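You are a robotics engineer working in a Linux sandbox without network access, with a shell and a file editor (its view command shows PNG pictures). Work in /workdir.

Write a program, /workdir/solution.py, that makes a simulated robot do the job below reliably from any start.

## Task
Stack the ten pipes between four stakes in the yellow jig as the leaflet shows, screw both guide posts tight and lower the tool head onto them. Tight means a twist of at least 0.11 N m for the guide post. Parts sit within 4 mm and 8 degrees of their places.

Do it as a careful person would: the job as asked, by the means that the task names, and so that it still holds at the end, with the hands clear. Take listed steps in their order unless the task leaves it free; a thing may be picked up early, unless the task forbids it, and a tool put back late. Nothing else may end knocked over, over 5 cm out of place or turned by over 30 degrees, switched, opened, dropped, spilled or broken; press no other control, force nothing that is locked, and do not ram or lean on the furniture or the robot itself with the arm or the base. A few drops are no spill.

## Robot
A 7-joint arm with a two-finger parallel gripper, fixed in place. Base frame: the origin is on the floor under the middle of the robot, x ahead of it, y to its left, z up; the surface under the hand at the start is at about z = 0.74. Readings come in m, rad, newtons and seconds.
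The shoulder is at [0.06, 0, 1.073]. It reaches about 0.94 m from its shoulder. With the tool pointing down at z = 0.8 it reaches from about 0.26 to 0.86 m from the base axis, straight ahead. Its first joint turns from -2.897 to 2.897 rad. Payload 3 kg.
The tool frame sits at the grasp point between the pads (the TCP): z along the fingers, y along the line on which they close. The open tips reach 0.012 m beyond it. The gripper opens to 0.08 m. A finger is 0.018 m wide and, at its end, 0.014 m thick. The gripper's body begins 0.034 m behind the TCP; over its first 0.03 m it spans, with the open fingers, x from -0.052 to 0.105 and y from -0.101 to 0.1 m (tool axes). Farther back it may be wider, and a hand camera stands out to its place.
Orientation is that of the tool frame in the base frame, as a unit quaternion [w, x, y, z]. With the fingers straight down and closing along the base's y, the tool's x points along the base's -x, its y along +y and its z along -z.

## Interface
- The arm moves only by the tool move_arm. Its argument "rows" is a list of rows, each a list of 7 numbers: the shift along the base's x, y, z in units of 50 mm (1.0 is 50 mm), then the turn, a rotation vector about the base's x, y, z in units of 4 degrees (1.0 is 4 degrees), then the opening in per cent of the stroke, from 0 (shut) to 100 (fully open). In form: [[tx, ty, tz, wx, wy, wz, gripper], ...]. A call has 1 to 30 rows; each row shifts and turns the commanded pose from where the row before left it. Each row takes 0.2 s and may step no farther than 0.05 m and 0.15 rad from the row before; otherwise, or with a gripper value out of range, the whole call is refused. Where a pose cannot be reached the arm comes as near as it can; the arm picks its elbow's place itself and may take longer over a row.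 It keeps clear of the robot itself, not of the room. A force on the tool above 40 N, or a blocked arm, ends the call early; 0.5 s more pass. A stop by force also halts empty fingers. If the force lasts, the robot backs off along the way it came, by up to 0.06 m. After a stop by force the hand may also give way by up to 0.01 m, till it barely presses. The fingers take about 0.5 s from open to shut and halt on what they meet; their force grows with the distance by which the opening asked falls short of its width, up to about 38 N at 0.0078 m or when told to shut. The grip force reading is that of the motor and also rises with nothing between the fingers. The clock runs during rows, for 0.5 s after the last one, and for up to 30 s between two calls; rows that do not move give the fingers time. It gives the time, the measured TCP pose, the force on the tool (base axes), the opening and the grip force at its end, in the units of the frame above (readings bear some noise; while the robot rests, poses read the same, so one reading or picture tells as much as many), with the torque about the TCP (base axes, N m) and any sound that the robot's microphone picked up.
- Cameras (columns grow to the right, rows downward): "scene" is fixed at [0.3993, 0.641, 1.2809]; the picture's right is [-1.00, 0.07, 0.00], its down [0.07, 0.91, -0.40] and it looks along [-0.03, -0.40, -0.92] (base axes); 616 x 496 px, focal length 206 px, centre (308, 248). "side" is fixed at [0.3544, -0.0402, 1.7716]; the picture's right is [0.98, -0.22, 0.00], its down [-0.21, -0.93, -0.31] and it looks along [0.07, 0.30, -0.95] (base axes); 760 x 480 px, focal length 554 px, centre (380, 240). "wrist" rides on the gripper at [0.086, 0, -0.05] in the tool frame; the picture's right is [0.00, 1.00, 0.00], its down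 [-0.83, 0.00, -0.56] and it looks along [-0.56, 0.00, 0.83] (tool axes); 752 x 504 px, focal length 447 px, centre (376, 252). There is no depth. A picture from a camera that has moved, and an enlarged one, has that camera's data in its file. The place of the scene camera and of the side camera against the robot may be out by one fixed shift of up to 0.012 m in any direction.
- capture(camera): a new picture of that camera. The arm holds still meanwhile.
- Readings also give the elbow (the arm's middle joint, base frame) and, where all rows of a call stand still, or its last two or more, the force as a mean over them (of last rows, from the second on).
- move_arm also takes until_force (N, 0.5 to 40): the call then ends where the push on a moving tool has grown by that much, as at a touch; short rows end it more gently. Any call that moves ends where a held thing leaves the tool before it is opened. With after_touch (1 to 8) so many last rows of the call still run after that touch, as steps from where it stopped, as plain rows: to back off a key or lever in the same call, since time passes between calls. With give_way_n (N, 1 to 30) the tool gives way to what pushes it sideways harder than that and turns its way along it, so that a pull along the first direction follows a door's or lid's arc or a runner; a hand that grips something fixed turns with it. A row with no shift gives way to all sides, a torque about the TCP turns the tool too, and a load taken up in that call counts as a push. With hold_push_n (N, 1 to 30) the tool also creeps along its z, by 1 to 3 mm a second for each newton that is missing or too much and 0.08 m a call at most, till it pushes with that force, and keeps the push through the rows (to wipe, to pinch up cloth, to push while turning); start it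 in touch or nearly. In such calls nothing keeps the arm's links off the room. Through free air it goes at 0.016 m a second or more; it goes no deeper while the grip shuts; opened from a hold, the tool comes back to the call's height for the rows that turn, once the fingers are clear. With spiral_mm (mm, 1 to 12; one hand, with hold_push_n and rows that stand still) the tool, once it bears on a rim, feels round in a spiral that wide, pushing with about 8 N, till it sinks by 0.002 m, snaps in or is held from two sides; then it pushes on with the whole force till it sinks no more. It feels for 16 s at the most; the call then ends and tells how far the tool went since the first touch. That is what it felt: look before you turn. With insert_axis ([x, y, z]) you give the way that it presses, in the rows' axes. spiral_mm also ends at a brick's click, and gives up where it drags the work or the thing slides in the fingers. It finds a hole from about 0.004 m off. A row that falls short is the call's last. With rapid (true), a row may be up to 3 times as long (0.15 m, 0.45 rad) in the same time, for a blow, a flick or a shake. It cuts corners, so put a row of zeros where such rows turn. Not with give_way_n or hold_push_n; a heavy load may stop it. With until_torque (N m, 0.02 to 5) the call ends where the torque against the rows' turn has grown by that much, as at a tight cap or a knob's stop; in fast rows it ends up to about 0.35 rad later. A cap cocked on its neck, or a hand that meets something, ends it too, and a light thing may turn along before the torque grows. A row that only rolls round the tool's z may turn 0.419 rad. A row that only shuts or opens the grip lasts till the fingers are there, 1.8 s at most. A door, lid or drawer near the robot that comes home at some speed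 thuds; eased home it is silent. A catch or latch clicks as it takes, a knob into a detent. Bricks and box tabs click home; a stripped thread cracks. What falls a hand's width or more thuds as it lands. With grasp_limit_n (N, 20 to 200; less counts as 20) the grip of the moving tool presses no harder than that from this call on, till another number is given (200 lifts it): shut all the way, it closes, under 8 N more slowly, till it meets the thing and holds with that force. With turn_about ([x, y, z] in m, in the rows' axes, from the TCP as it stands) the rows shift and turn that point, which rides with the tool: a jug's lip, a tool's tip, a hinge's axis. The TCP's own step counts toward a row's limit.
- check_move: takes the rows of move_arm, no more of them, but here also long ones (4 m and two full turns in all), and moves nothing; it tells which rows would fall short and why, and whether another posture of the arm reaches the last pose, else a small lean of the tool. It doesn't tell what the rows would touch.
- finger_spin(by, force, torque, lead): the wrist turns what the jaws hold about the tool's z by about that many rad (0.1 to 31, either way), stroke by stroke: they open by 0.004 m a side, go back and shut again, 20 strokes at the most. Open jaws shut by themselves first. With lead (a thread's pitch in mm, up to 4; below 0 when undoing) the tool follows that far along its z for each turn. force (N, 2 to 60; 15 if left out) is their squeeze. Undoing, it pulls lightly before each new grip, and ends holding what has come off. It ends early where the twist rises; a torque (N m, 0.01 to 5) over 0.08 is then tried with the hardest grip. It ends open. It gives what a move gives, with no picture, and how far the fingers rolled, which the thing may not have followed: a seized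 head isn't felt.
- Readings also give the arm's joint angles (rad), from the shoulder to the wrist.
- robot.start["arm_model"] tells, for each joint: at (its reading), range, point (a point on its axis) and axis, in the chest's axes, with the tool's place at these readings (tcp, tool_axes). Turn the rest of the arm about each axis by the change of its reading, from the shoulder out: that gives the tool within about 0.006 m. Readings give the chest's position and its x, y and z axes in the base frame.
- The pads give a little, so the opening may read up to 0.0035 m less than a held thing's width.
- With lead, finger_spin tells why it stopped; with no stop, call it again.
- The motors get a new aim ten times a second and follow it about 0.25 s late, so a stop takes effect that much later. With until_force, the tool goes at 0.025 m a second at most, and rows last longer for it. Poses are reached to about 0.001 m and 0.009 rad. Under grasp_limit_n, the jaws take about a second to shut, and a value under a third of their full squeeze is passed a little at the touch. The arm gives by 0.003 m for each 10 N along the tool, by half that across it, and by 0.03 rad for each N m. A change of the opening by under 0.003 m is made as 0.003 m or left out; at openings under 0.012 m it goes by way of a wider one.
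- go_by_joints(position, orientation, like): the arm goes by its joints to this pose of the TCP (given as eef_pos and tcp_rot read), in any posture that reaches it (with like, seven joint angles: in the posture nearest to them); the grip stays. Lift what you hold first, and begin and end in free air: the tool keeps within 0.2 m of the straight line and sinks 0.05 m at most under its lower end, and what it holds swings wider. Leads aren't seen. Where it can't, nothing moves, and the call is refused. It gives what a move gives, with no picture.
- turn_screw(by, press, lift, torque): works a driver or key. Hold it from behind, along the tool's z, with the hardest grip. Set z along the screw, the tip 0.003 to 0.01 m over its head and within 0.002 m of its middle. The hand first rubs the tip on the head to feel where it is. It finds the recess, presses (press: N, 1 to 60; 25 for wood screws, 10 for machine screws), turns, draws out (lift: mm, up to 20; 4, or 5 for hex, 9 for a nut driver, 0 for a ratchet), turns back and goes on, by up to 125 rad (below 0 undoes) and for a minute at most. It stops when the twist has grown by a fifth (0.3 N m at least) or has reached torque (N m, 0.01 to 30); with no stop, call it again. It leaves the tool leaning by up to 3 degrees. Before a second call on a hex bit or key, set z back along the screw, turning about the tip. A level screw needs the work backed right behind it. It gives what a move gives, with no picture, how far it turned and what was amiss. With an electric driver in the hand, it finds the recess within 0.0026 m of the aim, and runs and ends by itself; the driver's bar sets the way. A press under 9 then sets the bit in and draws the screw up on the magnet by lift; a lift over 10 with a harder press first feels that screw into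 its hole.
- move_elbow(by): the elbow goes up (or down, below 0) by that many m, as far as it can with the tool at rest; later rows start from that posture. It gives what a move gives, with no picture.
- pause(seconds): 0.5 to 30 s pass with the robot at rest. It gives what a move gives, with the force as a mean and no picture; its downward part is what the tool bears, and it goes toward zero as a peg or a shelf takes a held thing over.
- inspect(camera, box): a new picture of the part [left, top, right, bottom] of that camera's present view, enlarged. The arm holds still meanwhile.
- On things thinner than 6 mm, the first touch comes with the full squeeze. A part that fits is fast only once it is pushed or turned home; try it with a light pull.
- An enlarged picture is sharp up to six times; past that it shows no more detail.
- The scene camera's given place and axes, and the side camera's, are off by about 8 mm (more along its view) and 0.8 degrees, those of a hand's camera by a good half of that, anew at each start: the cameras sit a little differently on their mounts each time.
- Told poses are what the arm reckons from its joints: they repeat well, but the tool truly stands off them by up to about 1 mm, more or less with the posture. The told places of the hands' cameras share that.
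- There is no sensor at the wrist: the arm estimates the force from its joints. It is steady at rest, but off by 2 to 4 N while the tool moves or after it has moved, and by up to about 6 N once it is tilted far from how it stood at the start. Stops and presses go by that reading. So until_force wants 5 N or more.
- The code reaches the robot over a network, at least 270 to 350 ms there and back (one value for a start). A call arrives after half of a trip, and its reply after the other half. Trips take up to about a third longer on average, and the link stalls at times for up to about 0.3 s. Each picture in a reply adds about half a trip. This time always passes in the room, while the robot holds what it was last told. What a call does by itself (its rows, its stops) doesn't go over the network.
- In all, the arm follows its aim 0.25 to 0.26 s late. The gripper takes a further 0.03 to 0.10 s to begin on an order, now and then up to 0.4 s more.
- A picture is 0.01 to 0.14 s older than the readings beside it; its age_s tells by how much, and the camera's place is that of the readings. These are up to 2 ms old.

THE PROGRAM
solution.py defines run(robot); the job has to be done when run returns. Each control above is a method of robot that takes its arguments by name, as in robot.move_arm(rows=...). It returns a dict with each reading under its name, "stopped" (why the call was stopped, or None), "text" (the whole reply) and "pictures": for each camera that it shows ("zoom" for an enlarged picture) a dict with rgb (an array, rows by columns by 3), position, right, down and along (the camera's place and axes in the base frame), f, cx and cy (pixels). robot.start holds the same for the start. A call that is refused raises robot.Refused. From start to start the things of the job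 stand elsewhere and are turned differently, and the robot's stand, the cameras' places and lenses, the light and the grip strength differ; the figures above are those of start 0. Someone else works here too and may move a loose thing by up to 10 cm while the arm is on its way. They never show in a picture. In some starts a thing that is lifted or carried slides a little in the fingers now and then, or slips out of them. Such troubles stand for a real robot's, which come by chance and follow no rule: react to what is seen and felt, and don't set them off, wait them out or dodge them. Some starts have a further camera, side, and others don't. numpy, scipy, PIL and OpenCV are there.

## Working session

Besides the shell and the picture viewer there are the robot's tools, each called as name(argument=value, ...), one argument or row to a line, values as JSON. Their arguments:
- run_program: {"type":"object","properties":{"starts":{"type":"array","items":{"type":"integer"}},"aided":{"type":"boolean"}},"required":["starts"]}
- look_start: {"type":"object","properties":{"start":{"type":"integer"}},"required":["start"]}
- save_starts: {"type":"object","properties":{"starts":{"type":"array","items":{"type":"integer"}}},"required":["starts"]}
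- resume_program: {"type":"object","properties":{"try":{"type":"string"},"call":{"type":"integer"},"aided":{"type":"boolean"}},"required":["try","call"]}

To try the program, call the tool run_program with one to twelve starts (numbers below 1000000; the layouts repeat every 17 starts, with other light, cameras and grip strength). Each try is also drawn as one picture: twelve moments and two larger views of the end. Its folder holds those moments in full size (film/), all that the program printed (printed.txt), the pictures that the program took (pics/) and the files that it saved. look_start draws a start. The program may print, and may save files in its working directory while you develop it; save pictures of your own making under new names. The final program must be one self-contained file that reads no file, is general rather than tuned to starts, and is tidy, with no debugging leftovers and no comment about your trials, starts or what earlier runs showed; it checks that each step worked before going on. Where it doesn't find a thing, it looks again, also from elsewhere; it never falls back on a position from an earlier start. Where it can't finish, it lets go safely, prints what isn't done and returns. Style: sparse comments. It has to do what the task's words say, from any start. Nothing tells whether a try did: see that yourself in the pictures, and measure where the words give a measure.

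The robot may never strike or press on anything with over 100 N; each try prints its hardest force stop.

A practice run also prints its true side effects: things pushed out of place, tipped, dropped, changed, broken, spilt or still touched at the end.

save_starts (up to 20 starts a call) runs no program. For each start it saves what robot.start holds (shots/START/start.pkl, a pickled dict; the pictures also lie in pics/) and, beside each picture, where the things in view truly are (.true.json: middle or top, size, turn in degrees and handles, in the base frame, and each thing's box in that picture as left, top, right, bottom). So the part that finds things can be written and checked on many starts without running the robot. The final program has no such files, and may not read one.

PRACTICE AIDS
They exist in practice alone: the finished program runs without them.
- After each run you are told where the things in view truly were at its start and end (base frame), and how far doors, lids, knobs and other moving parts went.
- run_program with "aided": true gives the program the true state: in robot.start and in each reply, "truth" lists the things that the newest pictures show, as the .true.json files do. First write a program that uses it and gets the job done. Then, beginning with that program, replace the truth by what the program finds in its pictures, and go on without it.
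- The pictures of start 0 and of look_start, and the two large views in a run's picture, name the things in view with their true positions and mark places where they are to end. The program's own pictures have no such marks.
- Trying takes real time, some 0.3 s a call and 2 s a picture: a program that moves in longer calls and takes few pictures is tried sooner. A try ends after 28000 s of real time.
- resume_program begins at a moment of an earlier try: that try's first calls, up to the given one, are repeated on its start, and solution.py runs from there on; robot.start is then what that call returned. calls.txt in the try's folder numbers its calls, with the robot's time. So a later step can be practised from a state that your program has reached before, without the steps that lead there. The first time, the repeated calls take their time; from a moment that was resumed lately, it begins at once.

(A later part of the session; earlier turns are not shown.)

```bash
cd /workdir && cat build.py tail.py drops.py offs.py par.sh ed.py; echo ------; cat mock.py; echo -----; cat t_search.py; nproc; ls runs | tail -30
```

```text
import sys,dev
open('/workdir/solution.py','w').write(dev.source()+''.join(open(f'/workdir/{t}.py').read() for t in sys.argv[1:]))


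# ======== debug tail
import builtins, pickle, time, traceback
_LOG, _PICS, _STATE = [], [], {}
np.set_printoptions(precision=1, suppress=True, linewidth=200)
_U, _V = np.array([1, -1, 0]) / 2 ** .5, np.array([1, 1, 0]) / 2 ** .5
def _log(*a):
    job = _STATE.get('job'); _LOG.append(('%6.1f ' % job.arm.reading['time'] if job else '') + ' '.join(map(str, a)))
def print(*a): _log('PRINT', *a); _STATE.setdefault('said', []).append(' '.join(map(str, a))[:70])
def _b(p):
    job = _STATE['job']
    return (placed(np.linalg.inv(job.bench.frame), np.array(p)) if job.bench else np.array(p)) * 1000
def _desc(T):
    q = polar(T); return '%s tilt %.0f yaw %.0f span %.3f' % (_b(origin(T)).round(), np.hypot(q[3], q[4]) / DEG, q[5] / DEG + 45, np.linalg.norm(wrist_of(T)[0]))
def _err(part):
    tr = [np.array(t['centre']) for t in _STATE.get('truth') or [] if part.kind.name in t['name']]
    if not tr: return ''
    e = min(placed(part.pose, (part.shape.low + part.shape.high) / 2) - tr, key=np.linalg.norm)
    return 'err %s' % (np.array([e @ _U, e @ _V, e[2]]) * 1000)
def _wrap(cls, name, after=None, before=None):
    f = getattr(cls, name) if cls else globals()[name]
    def g(*a, **k):
        if before: before(*a, **k)
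        t = time.process_time(); r = f(*a, **k); _STATE['dt'] = time.process_time() - t
        if after: after(r, *a, **k)
        return r
    if cls: setattr(cls, name, g)
    else: globals()[name] = g
def _look(self):
    r = self.robot.capture(camera='wrist'); _STATE['truth'] = r.get('truth'); p = dict(r['pictures']['wrist'])
    _PICS.append(dict(t=self.reading['time'], pic={**p, 'rgb': cv2.imencode('.jpg', p['rgb'], [1, 97])[1]}, truth=r.get('truth'), tool=self.pose,
                      mount=self.camera.mount, light=self.camera.light))
    return View(p, self.camera, rows=380)
Arm.look = _look
def _order(r, self, control, **k):
    x = self.reading; _STATE['q'] = np.maximum(_STATE.get('q', 0), np.abs(x['joint angles']))
    if r and 'left the tool' in r: _STATE.setdefault('said', []).append('LOST %s at %s' % (_STATE['job'].load and _STATE['job'].load.kind.name, _b(origin(self.pose)).round()))
    if r or control != 'move_arm' or len(k) > 1 or 'short' in x['text'].split('truth')[0] or 'out of reach' in x['text']:
        _log('  ', control, {a: b for a, b in k.items() if a != 'rows'}, 'z %.4f' % x['eef_pos'][2], 'F', x['contact_force'], 'Tz', x['ft_torque'][2], 'w', x['width'], (r or '').replace('the force on the tool changed by as much as was asked', 'TOUCH').split(';')[0][:110],
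             [l[:150] for l in x['text'].split('\n') if not l.startswith(('joints allow', 'stopped', 'mean force')) and l.split(':')[0] not in ('time', 'eef_pos', 'tcp_rot', 'contact_force', 'ft_torque', 'width', 'gripper_force', 'joint angles', 'elbow', 'chest position', 'chest axes', 'stopped', 'truth')][:4] or '')
_wrap(Arm, 'order', _order)
_wrap(Arm, 'grip', lambda r, s, o: o or _log('   grip', r, s.reading['gripper_force'], np.round(s.reading['joint angles'], 2).tolist()))
_wrap(Arm, 'feel', lambda r, s, g: _log('   feel short %.1f' % (r * 1000)))
_wrap(Arm, 'reaches', lambda r, s, p: r or _log('   no reach', _desc(p[-1])))
def _aligned(r, views, thing, sigma, frame, *a, **k):
    _STATE.setdefault('first', []).append(r)
    if not _STATE.get('searching'):
        old = _STATE['old']
        _log('   align', thing.kind.name if thing.kind else 'jig/other', len(views), 'pic', len(_PICS) - 1, '%.2f' % r, 'moved', (_b(origin(thing.pose)) - _b(origin(old))), 'turn %.1f' % (np.linalg.norm(turn_between(old, thing.pose)) / DEG), _err(thing) if thing.kind else '')
        _PICS[-1].setdefault('fits', []).append((thing.kind.name if thing.kind else 'jig', old, thing.pose))
_wrap(None, 'align', _aligned, lambda v, thing, *a, **k: _STATE.update(old=thing.pose))
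def _searched(r, views, kind, wanted, *a):
    _STATE['searching'] = False
    _log('search', kind.name, len(r), 'of', wanted, 'views', len(views), 'pic', len(_PICS) - 1, 't %.1f' % _STATE['dt'], _STATE.pop('scores', ''), *['%s %s' % (_b(origin(p.pose)).round(), np.round(rotated(np.linalg.inv(_STATE['job'].bench.frame), axis(p.pose)), 2).tolist()) for p in r if wanted < 4])
    _PICS[-1].setdefault('fits', []).extend((kind.name, p.pose, p.pose) for p in r)
_wrap(None, 'search', _searched, lambda *a: _STATE.update(searching=True))
def _inhand(r, view, part, tool, width):
    _STATE['searching'] = False; old = _STATE['old2']
    _log('   inhand', part.kind.name, 'pic', len(_PICS) - 1, '%.2f' % _STATE['first'][0], 'n', len(_STATE['first']), 'w', width, 'moved', (_b(origin(part.pose)) - _b(origin(old))), 'turn %.1f' % (np.linalg.norm(turn_between(old, part.pose)) / DEG), _err(part))
    _PICS[-1].setdefault('fits', []).append((part.kind.name, old, part.pose))
_wrap(None, 'find_in_hand', _inhand, lambda v, part, *a: _STATE.update(searching=True, old2=part.pose, first=[]))
_wrap(None, 'find_mouth', lambda r, v, p, *a: _log('   mouth %.2f' % r, 'moved', _b(origin(p.pose)) - _b(origin(_STATE['old3']))) or _STATE.setdefault('first', []).append(r), lambda v, p, *a: _STATE.update(old3=p.pose))
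_wrap(Job, 'square_up', lambda r, s, seat: _STATE.setdefault('said', []).append('push %s %.1f' % (r, seat.error() * 1000)), lambda s, seat: _log('SQUARE %.1f' % (seat.error() * 1000)))
_wrap(None, 'fit_at', lambda r, *a: _STATE.setdefault('scores', []).append(round(float(r[0]), 2)))
_wrap(Job, 'plan', lambda r, s, part, goals, via=(): _log('PLAN', part.kind.name, len(goals), len(via), 't %.1f' % _STATE['dt'], *((_desc(r.start @ r.grasp.pose), '->', _desc(r.goal @ r.grasp.pose), 'g', origin(r.grasp.pose) * 1000) if r else ('none',))))
_wrap(Job, 'tighten', before=lambda s, seat: _log('TIGHTEN'))
_wrap(Job, 'calibrate', lambda r, s, t: _log('CAL', r, s.arm.camera.mount * 1000, s.arm.camera.light, r and np.round(origin(s.bench.frame), 4).tolist()))
_wrap(Job, '__init__', lambda r, s, robot: _STATE.update(job=s))
_run = run
def run(robot):
    _first = robot.start.get('truth')
    try:
        _run(robot)
    except Exception:
        _log(traceback.format_exc()); _STATE.setdefault('said', []).append('CRASH ' + traceback.format_exc()[-200:])
    job = _STATE['job']
    if job.bench:
        _log('FRAME', np.round(origin(job.bench.frame), 4).tolist())
    if job.bench and _STATE.get('truth') and _first:
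        seen = {}
        for c in ('scene', 'wrist'):
            for t in robot.capture(camera=c).get('truth') or []: seen[t['name'], tuple(t['centre'])] = t
        J = np.array([t for t in _first if t['name'] == 'guide post'][0]['centre']) - .4 * _U + .045 * _V
        want = {'pipe': [((n - 1) / 2 - k) * .0387 * _U + (.79 + .0276 * r) * Z for r, n in enumerate((4, 3, 2, 1)) for k in range(n)],
                'stake': [a * _U + b * _V + .789 * Z for a in (.083, -.083) for b in (.045, -.045)], 'post': [a * _U + .862 * Z for a in (.124, -.124)], 'head': [.94 * Z]}
        worst = {}
        for (n, c), t in seen.items():
            k = n.split()[-1]; e = min(np.array(c) - J * (1, 1, 0) - want[k], key=np.linalg.norm)
            _log('END', n, np.array([e @ _U, e @ _V, e[2]]) * 1000, t['yaw'], t['tilt']); worst.setdefault(k, []).append(np.linalg.norm(e) * 1000)
        _STATE.setdefault('said', []).append(' '.join('%d %s %.1f' % (len(v), k, max(v)) for k, v in worst.items()))
    open('log.txt', 'w').write('\n'.join(_LOG)); pickle.dump(_PICS, open('pics.pkl', 'wb'))
    builtins.print(_STATE.get('said'), _STATE['q'][[0, 2, 4]])
# forced drops: the thousands digit of the start picks what is dropped
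import os
_S = int(os.getcwd().split('start')[-1]); _rng = np.random.default_rng(_S)
_PLAN = {1: [(STAKE, int(_rng.integers(4))), (PIPE, int(_rng.integers(10)))],
         2: [(POST, int(_rng.integers(2))), (HEAD, 0)],
         3: [(PIPE, int(k)) for k in _rng.choice(10, 2, replace=False)],
         4: [(STAKE, int(_rng.integers(4))), (POST, int(_rng.integers(2)))],
         5: [(HEAD, 0)], 6: [(POST, int(_rng.integers(2)))], 7: [(PIPE, int(_rng.integers(10)))], 8: [(STAKE, int(_rng.integers(4)))]}[_S // 1000 % 10]
_follow, _lower = Arm.follow, Job.lower
def _lower2(self, spot, goal):
    seats = [s for s in self.bench.seats if s.kind is spot.kind]
    if spot in seats and (spot.kind, seats.index(spot)) in _PLAN:
        _PLAN.remove((spot.kind, seats.index(spot))); _STATE['drop'] = _rng.uniform() ** 1.5
    return _lower(self, spot, goal)
def _follow2(self, poses):
    f = _STATE.pop('drop', None)
    if f is None: return _follow(self, poses)
    n = max(1, int(f * len(poses))); _follow(self, poses[:n]); job = _STATE['job']
    _log('DROP', job.load.kind.name, '%.2f' % f, _desc(self.aim)); _STATE.setdefault('said', []).append('DROP %s %.2f' % (job.load.kind.name, f))
    self.grip(min(self.reading['width'] + 0.006, 0.08)); self.robot.pause(seconds=1); self.grip(0)
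    raise Upset('forced')
Arm.follow, Job.lower = _follow2, _lower2
# forced axial errors
_aim = Job.aim_at
def _aim_at(self, spot, goal):
    k = self.bench.seats.index(spot) - 4 if spot in self.bench.seats else -1
    d = {0: 0.006, 1: -0.007, 3: -0.005, 4: -0.01, 6: 0.004, 8: 0.012, 9: -0.006}.get(k, 0)
    return shifted(_aim(self, spot, goal), d * _V)
Job.aim_at = _aim_at
export OMP_NUM_THREADS=1 OPENBLAS_NUM_THREADS=1
(python $1 201 202 203 204 205 206 > /tmp/a.txt 2>&1 & python $1 207 208 209 210 211 212 > /tmp/b.txt 2>&1; wait); cat /tmp/a.txt /tmp/b.txt | grep -v ^load
def sub(f,a,b,n=1):
    import glob
    f=glob.glob('/workdir/src/'+f+'*')[0] if len(f)==1 else f
    s=open(f).read(); assert a in s,(f,a); open(f,'w').write(s.replace(a,b) if n==0 else s.replace(a,b,n))
------
from dev import *
import warnings
exec(source())
class Refused(Exception): pass
class Mock:
    Refused=Refused
    def __init__(s):
        s.T=pose((.293,.4576,1.1))@DOWN; s.w=.08; s.start=s.read(); s.n=0; s.job=None; s.trace=[]
    def read(s,st=None):
        q=Rotation.from_matrix(s.T[:3,:3]).as_quat()
        return {'eef_pos':origin(s.T).tolist(),'tcp_rot':np.roll(q,1).tolist(),'width':s.w,'stopped':st,'joint angles':[0]*7,'text':''}
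    def check_move(s,rows):
        assert len(rows)<=30; return {'text':'every row is in reach'}
    def move_arm(s,rows,**k):
        assert 1<=len(rows)<=30,len(rows)
        for r in rows:
            r=np.array(r); assert np.linalg.norm(r[:3])<=1 and np.linalg.norm(r[3:6])*4*DEG<=.15,r
            s.T=shifted(turned(s.T,r[3:6]*4*DEG),r[:3]*.05); s.w=r[6]*.0008 or s.held; s.n+=1; s.trace.append(s.T)
        return s.read()
    def finger_spin(s,**k): return s.read('the twist at the wrist rose to the torque asked for')
def desc(T):
    q=polar(T); return 'tilt %2.0f yaw %4.0f span %.3f'%(np.hypot(q[3],q[4])/DEG,q[5]/DEG+45,np.linalg.norm(wrist_of(T)[0]))
class MJob(Job):
    quiet=False
    def confirm(s,part,sigma): pass
    def sight_along(s,seat,pipe): s.travel(seat.hand_above(-0.1*Z+0.03*X)); pipe.pose=seat.rest; s.sighted.add(pipe)
    def survey(s,*a): s.bench.match()
    def aim_at(s,spot,goal): return goal@np.linalg.inv(s.in_hand)
    def lower(s,spot,goal):
        s.travel(shifted(goal @ np.linalg.inv(s.in_hand), (spot.depth + 0.018) * Z)); s.arm.move(s.aim_at(spot,goal)); return True
    def carry(s,part,hold):
        s.arm.robot.held=hold.grasp.width; Fi=np.linalg.inv(s.bench.frame); n=s.arm.robot.n; t=time.time()-s.t0
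        super().carry(part,hold); s.t0=time.time()
        s.hops.append((part.kind.name,hold.spot in s.bench.seats))
        if not s.quiet: print(part.kind.name[:5],(placed(Fi,origin(hold.start))*1000).round(),desc(hold.start@hold.grasp.pose),'->',(placed(Fi,origin(hold.goal))*1000).round(),desc(hold.goal@hold.grasp.pose),'g',(origin(hold.grasp.pose)*1000).round(),'rows',s.arm.robot.n-n,'zmax %.2f'%max(T[2,3] for T in s.arm.robot.trace[n+8:]),'t%.1f'%t)
def make(n):
    import json
    T=[t for c in('scene','side','wrist') for f in glob.glob(f'/workdir/shots/{n}/pics/*{c}.true.json') for t in (lambda d:d['things'] if isinstance(d,dict) else d)(json.load(open(f)))]
    J=np.array([t for t in T if t['name']=='guide post'][0]['centre'])-.4*U+.045*V; J[2]=.75
    r=Mock(); job=MJob(r); b=job.bench=Bench(Thing(JIG,pose(J,-45*DEG*Z))); job.t0=time.time(); job.hops=[]
    for u in(-.2624,.2624):
        for k in range(-2,3): b.parts.append(Thing(PIPE.shape,b.frame@pose((u,k*.064,.0315),np.pi/2*Y),PIPE))
    for v in(-.0825,-.0275,.0275,.0825): b.parts.append(Thing(STAKE.shape,pose(b.point(-.4,v,.0435)),STAKE))
    for v in(-.045,.045): b.parts.append(Thing(POST.shape,pose(b.point(.4,v,.1425)),POST))
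    h=[t for t in T if 'head' in t['name']][0]
    b.parts.append(Thing(HEAD.shape,pose([*h['centre'][:2],.805],(h['yaw']+90)*DEG*Z),HEAD))
    b.note_holders(); return job
if __name__=='__main__':
    for n in sys.argv[1:]:
        job=make(n); print('layout',n,origin(job.bench.frame)); job.quiet=len(sys.argv)>3
        try: job.work()
        except Trouble as e: print('TROUBLE',e)
        print(len(job.hops),job.arm.robot.n*.2)
-----
from dev import *
import os,warnings; warnings.simplefilter("ignore")
t0=time.time(); exec(source('abc')); print('load',time.time()-t0,[(k.name,len(k.grasps),len(k.guesses),len(k.shape.edges)) for k in KINDS],len(HAND_BODY))
cal=pickle.load(open('cal.pkl','rb'))
fa=fit_at; tried=[]; gs=[]
def fit_at(*a):
    r=fa(*a); tried.append(r); gs.append(pose(a[2])); return r
for r in [r for r in cal if r[-3:] in sys.argv[1:]]:
    L,J=load(r); cam=Camera(); cam.mount=cal[r][0]
    v=View(L[2]['pic'],cam,380); cam.light=(np.median(v.rgb[v.tints[...,YELLOW]>200],0)/PAINT).astype('f4')
    views=[View(l['pic'],cam,380) for l in L[:16] if l['tag'] in('jig','survey')]
    jig=Thing(JIG,cal[r][1]); F=jig.pose@pose(-PLATE*Z); things=[jig]; T=[t for l in L[:12] for t in l['truth']]
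    for k in KINDS:
        t0=time.time(); tried.clear(); gs.clear(); f=search(views,k,k.count,F,(.55,.24),things); things+=f
        tr=np.array([t['centre'] for t in T if k.name in t['name']])
        if k is POST: tr=np.r_[tr[:1],tr[:1]+.09*V]+.0285*Z
        if k is HEAD: tr=tr+.022*Z
        e=np.array([min((origin(p.pose)-tr),key=np.linalg.norm) for p in f]).reshape(-1,3)*1000
        print(r[-3:] if k is PIPE else '|',k.name[:2],len(f),'t%.1f'%(time.time()-t0),'ok',*['%.2f'%x([s for s,p in tried if p in f] or [0]) for x in(min,max)],'no',len(tried)-len(f),'%.2f'%max([s for s,p in tried if p not in f] or [0]),'e%.1f'%(abs(e).max() if len(e) else 0),end='\n' if k is POST else ' ')
        if os.environ.get('D')==k.name:
            for (sc,p),sd in zip(tried,gs):
                print('   seed',(rotated(np.linalg.inv(F),min(origin(sd)-tr,key=np.linalg.norm))*1000).round(),rotated(np.linalg.inv(F),axis(sd)).round(2),'%.2f'%sc,(rotated(np.linalg.inv(F),min(origin(p.pose)-tr,key=np.linalg.norm))*1000).round(),rotated(np.linalg.inv(F),axis(p.pose)).round(2))
2
012_start315
013_start316
013_start317
013_start318
014_start1001
014_start1002
014_start1003
014_start1004
014_start2005
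014_start2006
014_start2007
014_start2008
014_start3009
014_start3010
014_start4011
014_start4012
015_start4012
016_start4012
017_start319
017_start320
017_start321
017_start322
017_start323
017_start324
017_start325
017_start326
017_start327
017_start328
017_start329
017_start330
```

```bash
cd /workdir && cat data.py t_held.py t_inhand.py show.py
```

```text
import dev,sys,re,time,pickle,glob,cv2,numpy as np
exec(dev.source('abc'))
np.set_printoptions(precision=1,suppress=True,linewidth=200)
K={k.name:k for k in KINDS}
def view_of(p,rows=380):
    c=Camera(); c.mount,c.light=p['mount'],p['light']
    return View({**p['pic'],'rgb':cv2.imdecode(p['pic']['rgb'],1)},c,rows)
def true_of(p,kind,T):
    c=placed(T,(kind.shape.low+kind.shape.high)/2)
    tr=[t for t in p['truth'] or [] if kind.name in t['name']]
    if not tr: return None,None
    t=min(tr,key=lambda t:np.linalg.norm(t['centre']-c)); return np.array(t['centre'])-c,t
def events(run):
    """(what, kind, pic, old, new, width, index): what is hover, held or placed"""
    P=pickle.load(open(run+'/pics.pkl','rb')); out=[]; state='hover'; w=None
    for l in open(run+'/log.txt'):
        if 'PLAN' in l or 'TIGHTEN' in l: state='hover'
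        if 'PRINT' in l: state=None
        m=re.search(r' grip (0\.\d+)',l)
        if m: w=float(m[1]); state='held'
        m=re.search(r'(inhand|align) (stake|pipe|guide post|tool head)(?: 1)? pic (\d+) ',l)
        if m and state:
            i=int(m[3]); p=P[i]; n,old,new=p['fits'][0]
            what='held' if m[1]=='inhand' else state
            out.append((what,K[m[2]],p,old,new,w,i))
            state='placed' if what=='held' else None
    return out
exec(open('data.py').read())
R={}
for run in sorted(r for a in sys.argv[1:] for r in glob.glob('runs/'+a+'*')):
    for what,kind,p,old,new,w,i in events(run):
        if what=='held' and kind is not PIPE:
            v=view_of(p); tool=p['tool']; part=Thing(kind.shape,old,kind)
            find_in_hand(v,part,tool,w)
            e,t=true_of(p,kind,part.pose)
            if e is None or np.linalg.norm(e)>.04: continue
            e0=true_of(p,kind,old)[0]
            row=np.array([-e@axis(tool,0),-e@axis(tool,2),-e0@axis(tool,0),-e0@axis(tool,2)])*1e3
            R.setdefault(kind.name,[]).append(row)
            if np.abs(row).max()>3: print(run[-4:],i,kind.name,w,row)
for k,v in R.items():
    v=np.array(v); v=v[abs(v).max(1)<4]; print(k,len(v),'mean',v.mean(0).round(2).tolist(),'sd',v.std(0).round(2).tolist())
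exec(open('data.py').read())
R={}
for run in sorted(glob.glob('runs/012*')):
    for what,kind,p,old,new,w,i in events(run):
        if what=='held' and kind is not PIPE:
            v=view_of(p); tool=p['tool']; row=[]
            for d in (0,.003,-.003,.007,-.007):
                part=Thing(kind.shape,shifted(old,d*axis(tool,0)),kind)
                t2=shifted(tool,d*axis(tool,0)*.5)
                find_in_hand(v,part,t2,w)
                foot=kind.shape.low*Z*(kind is not HEAD)
                if not d: ref=placed(part.pose,foot); row.append((ref-placed(new,foot))@axis(tool,0)*1e3)
                else: row.append((placed(part.pose,foot)-ref)@axis(tool,0)*1e3)
            R.setdefault(kind.name,[]).append(row)
            if np.abs(row).max()>1: print(run[-3:],i,kind.name,np.array(row))
np.set_printoptions(precision=2)
for k,v in R.items(): v=np.array(v); print(k,len(v),'mean',v.mean(0),'sd',v.std(0))
P=pickle.load(open('runs/010_start303/pics.pkl','rb')); p=P[58]; part=Thing(POST.shape,p['fits'][0][1],POST)
find_in_hand(view_of(p),part,p['tool'],.0098); print(true_of(p,POST,part.pose))
"""show.py run pic[,pic..] [cols] : wrist pictures with the fitted outlines"""
import dev,sys,pickle,glob,cv2,numpy as np
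exec(dev.source('abc'))
K={k.name:k.shape for k in KINDS}; K['jig']=JIG
def view_of(p):
    c=Camera(); c.mount,c.light=p['mount'],p['light']
    return View({**p['pic'],'rgb':cv2.imdecode(p['pic']['rgb'],1)},c,380)
if __name__=='__main__':
    ims=[]
    for a in sys.argv[2:]:
        run,pics=a.split(':'); P=pickle.load(open(glob.glob('/workdir/runs/*'+run)[-1]+'/pics.pkl','rb'))
        for i in map(int,pics.split(',')):
            p=P[i]; im=dev.draw(view_of(p),[Thing(K[n],new) for n,old,new in p.get('fits',[])],k=1)
            cv2.putText(im,f'{run}:{i}',(5,20),0,.6,(0,255,255),2); ims.append(im)
    dev.sheet(ims,int(sys.argv[1]))
```

```bash
cd /workdir && sh par.sh t_search.py && timeout 500 python mock.py 201 205 209 212 | tail -12
```

```text
201 pi 10 t2.2 ok 0.40 0.53 no 0 0.00 e2.0 | st 4 t1.2 ok 0.50 0.61 no 0 0.00 e1.5 | to 1 t0.7 ok 0.50 0.50 no 0 0.00 e0.3 | gu 2 t1.2 ok 0.37 0.39 no 0 0.00 e1.3
202 pi 10 t2.5 ok 0.46 0.59 no 0 0.00 e2.0 | st 4 t1.2 ok 0.53 0.64 no 0 0.00 e1.2 | to 1 t1.3 ok 0.43 0.43 no 0 0.00 e1.9 | gu 2 t1.3 ok 0.40 0.44 no 1 0.26 e1.6
203 pi 10 t1.9 ok 0.46 0.60 no 0 0.00 e1.4 | st 4 t1.2 ok 0.53 0.64 no 0 0.00 e0.9 | to 1 t1.3 ok 0.44 0.44 no 0 0.00 e0.8 | gu 2 t1.1 ok 0.38 0.44 no 0 0.00 e0.5
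204 pi 10 t2.7 ok 0.44 0.56 no 0 0.00 e2.0 | st 4 t1.2 ok 0.54 0.60 no 0 0.00 e1.3 | to 1 t11.9 ok 0.41 0.41 no 9 0.21 e0.5 | gu 2 t1.5 ok 0.38 0.42 no 1 0.17 e1.3
205 pi 10 t2.8 ok 0.43 0.56 no 0 0.00 e2.5 | st 4 t1.1 ok 0.49 0.66 no 0 0.00 e0.8 | to 1 t1.2 ok 0.43 0.43 no 0 0.00 e0.4 | gu 2 t1.0 ok 0.43 0.43 no 0 0.00 e2.3
206 pi 10 t1.9 ok 0.44 0.55 no 0 0.00 e2.1 | st 4 t1.2 ok 0.44 0.60 no 0 0.00 e0.9 | to 1 t1.2 ok 0.45 0.45 no 0 0.00 e1.5 | gu 2 t1.2 ok 0.44 0.45 no 1 0.23 e1.5
207 pi 10 t2.2 ok 0.44 0.56 no 0 0.00 e1.4 | st 4 t1.2 ok 0.51 0.63 no 0 0.00 e0.6 | to 1 t1.3 ok 0.44 0.44 no 0 0.00 e0.9 | gu 2 t1.0 ok 0.41 0.42 no 0 0.00 e1.6
208 pi 10 t2.1 ok 0.47 0.58 no 0 0.00 e2.1 | st 4 t1.2 ok 0.54 0.62 no 0 0.00 e1.4 | to 1 t4.4 ok 0.50 0.50 no 3 0.28 e0.5 | gu 2 t1.0 ok 0.40 0.41 no 0 0.00 e0.5
209 pi 10 t3.3 ok 0.45 0.51 no 1 0.16 e2.3 | st 4 t1.2 ok 0.52 0.65 no 0 0.00 e1.2 | to 1 t1.3 ok 0.46 0.46 no 0 0.00 e0.5 | gu 2 t1.0 ok 0.43 0.44 no 0 0.00 e1.3
210 pi 10 t2.2 ok 0.48 0.55 no 0 0.00 e2.2 | st 4 t1.4 ok 0.43 0.63 no 0 0.00 e1.4 | to 1 t1.3 ok 0.46 0.46 no 0 0.00 e0.5 | gu 2 t1.0 ok 0.44 0.44 no 0 0.00 e0.7
211 pi 10 t2.6 ok 0.44 0.54 no 1 0.26 e1.5 | st 4 t1.2 ok 0.53 0.59 no 0 0.00 e1.1 | to 1 t1.4 ok 0.44 0.44 no 0 0.00 e1.2 | gu 2 t1.6 ok 0.38 0.40 no 1 0.25 e0.6
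212 pi 10 t2.0 ok 0.48 0.56 no 0 0.00 e2.9 | st 4 t1.3 ok 0.41 0.58 no 0 0.00 e1.7 | to 1 t12.1 ok 0.42 0.42 no 9 0.28 e0.4 | gu 2 t1.0 ok 0.45 0.46 no 0 0.00 e0.9Traceback (most recent call last):
  File "/workdir/mock.py", line 50, in <module>
    job=make(n); print('layout',n,origin(job.bench.frame)); job.quiet=len(sys.argv)>3
  File "/workdir/mock.py", line 39, in make
    J=np.array([t for t in T if t['name']=='guide post'][0]['centre'])-.4*U+.045*V; J[2]=.75
               ~~~~~~~~~~~~~~~~~~~~~~~~~~~~~~~~~~~~~~~~~^^^
IndexError: list index out of range
```

```bash
cd /workdir && ls shots; grep -h "search tool head" runs/01[0-7]*/log.txt | cut -c1-150 | head -70; cat t_head.py
```

```text
0
1
10
11
12
13
14
15
16
2
3
4
5
6
7
8
9
  59.9 search tool head 1 of 1 views 10 pic 10 t 0.6 [0.48] [  18. -115.   64.] [-0.0, 0.0, 1.0]
  61.3 search tool head 1 of 1 views 10 pic 10 t 0.8 [0.46] [  35. -167.   64.] [0.0, -0.0, 1.0]
  62.2 search tool head 1 of 1 views 10 pic 10 t 0.8 [0.48] [  22. -147.   64.] [0.0, 0.0, 1.0]
  61.7 search tool head 1 of 1 views 10 pic 10 t 1.3 [0.43] [  40. -163.   64.] [0.0, -0.01, 1.0]
  61.5 search tool head 1 of 1 views 10 pic 10 t 1.0 [0.46] [   5. -109.   64.] [0.01, -0.0, 1.0]
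  66.4 search tool head 1 of 1 views 10 pic 10 t 1.0 [0.48] [  -3. -148.   63.] [0.0, 0.01, 1.0]
  64.4 search tool head 0 of 1 views 10 pic 10 t 12.6 [0.29, 0.29, 0.28, 0.21, 0.18, 0.05, 0.13, 0.17, 0.2, 0.16]
 108.8 search tool head 0 of 1 views 6 pic 13 t 5.8 [0.31, 0.24, 0.27, 0.23, 0.26, 0.25, 0.24, 0.23, 0.17, 0.22]
 131.0 search tool head 0 of 1 views 6 pic 16 t 3.1 [0.05, 0.18, 0.19, 0.22, 0.21, 0.17]
 154.1 search tool head 1 of 1 views 6 pic 19 t 0.5 [0.61] [   4. -135.   64.] [-0.0, 0.01, 1.0]
  60.9 search tool head 0 of 1 views 10 pic 10 t 13.5 [0.26, 0.33, 0.25, 0.18, 0.19, 0.16, 0.09, 0.18, 0.2, 0.17]
 101.3 search tool head 1 of 1 views 6 pic 13 t 0.7 [0.4] [ -25. -161.   64.] [-0.0, -0.0, 1.0]
  67.8 search tool head 1 of 1 views 10 pic 10 t 1.0 [0.46] [  11. -154.   64.] [-0.0, 0.01, 1.0]
  59.4 search tool head 1 of 1 views 10 pic 10 t 0.5 [0.46] [ -35. -145.   64.] [0.0, 0.03, 1.0]
  60.0 search tool head 1 of 1 views 10 pic 10 t 0.6 [0.46] [  28. -170.   64.] [-0.0, 0.0, 1.0]
  64.7 search tool head 1 of 1 views 10 pic 10 t 1.3 [0.43] [   7. -123.   64.] [0.0, 0.0, 1.0]
  61.5 search tool head 1 of 1 views 10 pic 10 t 1.0 [0.46] [  14. -133.   64.] [-0.0, 0.01, 1.0]
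  64.3 search tool head 0 of 1 views 10 pic 10 t 13.5 [0.28, 0.25, 0.16, 0.18, 0.2, 0.17, 0.1, 0.15, 0.18, 0.12]
 105.2 search tool head 0 of 1 views 6 pic 13 t 6.6 [0.27, 0.25, 0.24, 0.21, 0.28, 0.2, 0.24, 0.21, 0.22, 0.13]
 127.7 search tool head 0 of 1 views 6 pic 16 t 4.8 [0.16, 0.18, 0.17, 0.18, 0.2, 0.19, 0.2, 0.27]
 152.9 search tool head 1 of 1 views 6 pic 19 t 0.3 [0.55] [ -14. -151.   64.] [0.0, 0.01, 1.0]
  60.2 search tool head 1 of 1 views 10 pic 10 t 0.6 [0.47] [  11. -124.   64.] [-0.0, 0.01, 1.0]
  64.4 search tool head 0 of 1 views 10 pic 10 t 10.5 [0.27, 0.28, 0.25, 0.28, 0.2, 0.17, 0.18, 0.13, 0.16, 0.18]
  99.8 search tool head 1 of 1 views 6 pic 13 t 0.6 [0.43] [  25. -161.   64.] [0.0, 0.01, 1.0]
  61.2 search tool head 0 of 1 views 10 pic 10 t 9.9 [0.28, 0.21, 0.19, 0.21, 0.15, 0.19, 0.23, 0.19, 0.16, 0.16]
 104.8 search tool head 0 of 1 views 6 pic 13 t 5.2 [0.25, 0.24, 0.25, 0.21, 0.25, 0.24, 0.25, 0.23, 0.15, 0.15]
 124.6 search tool head 0 of 1 views 6 pic 16 t 4.4 [0.29, 0.23, 0.26, 0.22, 0.21, 0.28, 0.24, 0.27, 0.22, 0.27]
 148.9 search tool head 1 of 1 views 6 pic 19 t 0.5 [0.54] [   3. -141.   64.] [0.0, 0.01, 1.0]
  58.5 search tool head 1 of 1 views 10 pic 10 t 0.5 [0.5] [  18. -115.   64.] [-0.0, 0.0, 1.0]
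  61.2 search tool head 1 of 1 views 10 pic 10 t 1.2 [0.45] [  40. -163.   64.] [0.0, 0.01, 1.0]
  60.7 search tool head 1 of 1 views 10 pic 10 t 0.9 [0.49] [   5. -109.   64.] [0.0, 0.01, 1.0]
  60.9 search tool head 1 of 1 views 10 pic 10 t 4.1 [0.28, 0.23, 0.17, 0.48] [  -3. -147.   65.] [-0.0, 0.01, 1.0]
  60.1 search tool head 1 of 1 views 10 pic 10 t 1.2 [0.44] [   4. -135.   65.] [-0.0, 0.01, 1.0]
  63.1 search tool head 1 of 1 views 10 pic 10 t 0.9 [0.47] [   5. -109.   64.] [0.0, 0.01, 1.0]
 928.6 search tool head 1 of 1 views 3 pic 74 t 0.2 [0.56] [   5. -110.   64.] [0.0, -0.01, 1.0]
  63.3 search tool head 1 of 1 views 10 pic 10 t 1.2 [0.44] [  -3. -147.   64.] [0.0, 0.01, 1.0]
 872.6 search tool head 1 of 1 views 3 pic 70 t 0.2 [0.49] [  -2. -148.   64.] [-0.0, 0.0, 1.0]
  59.8 search tool head 1 of 1 views 10 pic 10 t 0.5 [0.47] [   3. -135.   65.] [-0.0, 0.01, 1.0]
  60.2 search tool head 1 of 1 views 10 pic 10 t 0.5 [0.48] [ -25. -161.   64.] [0.0, 0.01, 1.0]
 956.6 search tool head 0 of 1 views 3 pic 75 t 4.6 [0.23, 0.22, 0.18, 0.14, 0.25, 0.11, 0.12, 0.17, 0.2, 0.1]
 974.7 search tool head 0 of 1 views 6 pic 78 t 8.8 [0.26, 0.23, 0.24, 0.24, 0.14, 0.19, 0.13, 0.16, 0.12, 0.13]
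 999.1 search tool head 0 of 1 views 6 pic 81 t 6.4 [0.25, 0.22, 0.17, 0.17, 0.12, 0.19, 0.13, 0.22, 0.13, 0.12]
1024.0 search tool head 0 of 1 views 6 pic 84 t 4.7 [0.17, 0.14, 0.1, 0.06, 0.0, 0.13, 0.04, 0.2, 0.21]
1056.0 search tool head 0 of 1 views 6 pic 87 t 5.2 [0.17, 0.14, 0.04, 0.07, 0.1, 0.12, 0.08, 0.0, 0.13, 0.04]
1087.6 search tool head 0 of 1 views 6 pic 90 t 3.9 [0.04, 0.07, 0.12, 0.08, 0.04, 0.03, 0.14, 0.09]
1110.2 search tool head 0 of 1 views 6 pic 93 t 6.4 [0.16, 0.11, 0.1, 0.15, 0.21, 0.1, 0.22, 0.12, 0.1, 0.14]
1136.2 search tool head 0 of 1 views 6 pic 96 t 8.4 [0.22, 0.1, 0.23, 0.15, 0.23, 0.1, 0.12, 0.07, 0.2, 0.06]
1162.9 search tool head 0 of 1 views 6 pic 99 t 5.2 [0.16, 0.22, 0.15, 0.17, 0.18, 0.14, 0.19, 0.08, 0.23, 0.17]
1186.6 search tool head 0 of 1 views 6 pic 102 t 3.6 [0.26, 0.27, 0.24, 0.2, 0.14, 0.2, 0.23, 0.18, 0.13]
1211.0 search tool head 0 of 1 views 6 pic 105 t 4.5 [0.05, 0.26, 0.27, 0.24, 0.08, 0.2, 0.06, 0.09, 0.1, 0.2]
1235.0 search tool head 0 of 1 views 6 pic 108 t 5.5 [0.15, 0.1, 0.14, 0.05, 0.15, 0.13, 0.14, 0.2, 0.11, 0.11]
1256.7 search tool head 0 of 1 views 6 pic 111 t 8.1 [0.14, 0.13, 0.13, 0.14, 0.14, 0.16, 0.14, 0.13, 0.11, 0.11]
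1287.0 search tool head 0 of 1 views 6 pic 114 t 4.5 [0.13, 0.11, 0.06, 0.13, 0.03, 0.09, 0.16, 0.09, 0.02, 0.22]
1317.4 search tool head 0 of 1 views 6 pic 117 t 4.6 [0.13, 0.11, 0.06, 0.13, 0.03, 0.09, 0.16, 0.09, 0.02, 0.22]
1347.9 search tool head 0 of 1 views 6 pic 120 t 5.1 [0.05, 0.07, 0.1, 0.11, 0.08, 0.08, 0.11, 0.01, 0.04]
  62.7 search tool head 1 of 1 views 10 pic 10 t 0.5 [0.49] [  -3. -147.   64.] [0.0, 0.01, 1.0]
  58.7 search tool head 1 of 1 views 10 pic 10 t 0.8 [0.49] [   4. -135.   64.] [0.0, 0.01, 1.0]
  61.8 search tool head 1 of 1 views 10 pic 10 t 0.9 [0.45] [   5. -109.   64.] [-0.0, 0.0, 1.0]
  64.6 search tool head 1 of 1 views 10 pic 10 t 1.2 [0.43] [  -3. -147.   64.] [0.0, 0.01, 1.0]
  62.3 search tool head 0 of 1 views 10 pic 10 t 10.2 [0.27, 0.18, 0.26, 0.19, 0.18, 0.18, 0.17, 0.12, 0.24, 0.15]
  97.0 search tool head 0 of 1 views 6 pic 13 t 5.4 [0.27, 0.22, 0.23, 0.24, 0.24, 0.22, 0.15, 0.21, 0.19, 0.16]
 116.7 search tool head 0 of 1 views 6 pic 16 t 5.1 [0.32, 0.26, 0.22, 0.25, 0.22, 0.23, 0.23, 0.2, 0.15, 0.16]
 139.2 search tool head 0 of 1 views 6 pic 19 t 5.8 [0.31, 0.29, 0.24, 0.2, 0.29, 0.13, 0.24, 0.23, 0.15, 0.17]
 160.2 search tool head 0 of 1 views 6 pic 22 t 6.4 [0.3, 0.24, 0.31, 0.26, 0.26, 0.24, 0.24, 0.09, 0.22, 0.2]
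 178.7 search tool head 0 of 1 views 6 pic 25 t 7.0 [0.32, 0.06, 0.05, 0.2, 0.2, 0.07, 0.07, 0.05, 0.12, 0.04]
 202.6 search tool head 1 of 1 views 6 pic 28 t 0.4 [0.42] [  35. -167.   64.] [-0.0, -0.02, 1.0]
 951.5 search tool head 1 of 1 views 3 pic 84 t 5.3 [0.35, 0.25, 0.31, 0.0, 0.21, 0.23, 0.0, 0.0, 0.17, 0.0] [  -0. -125.   62.] [0.01, 0.99, 0.1]
  66.0 search tool head 1 of 1 views 10 pic 10 t 0.5 [0.45] [  22. -146.   64.] [0.0, -0.01, 1.0]
  59.9 search tool head 0 of 1 views 10 pic 10 t 10.7 [0.29, 0.24, 0.25, 0.15, 0.19, 0.13, 0.14, 0.18, 0.18, 0.14]
  97.9 search tool head 0 of 1 views 6 pic 13 t 5.2 [0.29, 0.26, 0.25, 0.21, 0.24, 0.24, 0.0, 0.25, 0.17, 0.25]
exec(open('data.py').read())
def frame_of(run):
    l=[l for l in open(run+'/log.txt') if 'FRAME' in l][0]; o=np.array(eval(l.split('FRAME')[1])); return pose(o,-np.pi/4*Z)
for run,pics in (('runs/017_start319',(82,83,84)),('runs/017_start327',(65,66,67)),('runs/014_start2008',(73,74,75)),('runs/014_start2008',(76,77,78))):
    P=pickle.load(open(run+'/pics.pkl','rb')); views=[view_of(P[i]) for i in pics]; F=frame_of(run)
    jig=Thing(JIG,F@pose(PLATE*Z))
    _f=fit_at
    def fit_at(v,k,seed,o):
        g=shifted(k.guesses,seed); s=agreement(v,k.shape,g,k.reach)-askew(g)
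        if not N: print('  seed',placed(np.linalg.inv(F),seed)*1e3,[(round(s[i],2),round(g[i,2,2])) for i in np.argsort(-s)[:8]])
        r=_f(v,k,seed,o); N.append(round(r[0],2)); return r
    N=[]; t=time.time(); r=search(views,HEAD,1,F,(.62,.26),[jig]); fit_at=_f
    print(run,N,'%.1fs'%(time.time()-t),[(placed(np.linalg.inv(F),origin(p.pose))*1e3,np.round(rotated(np.linalg.inv(F),axis(p.pose))*10),true_of(P[pics[-1]],HEAD,p.pose)[0]*1e3) for p in r])
```

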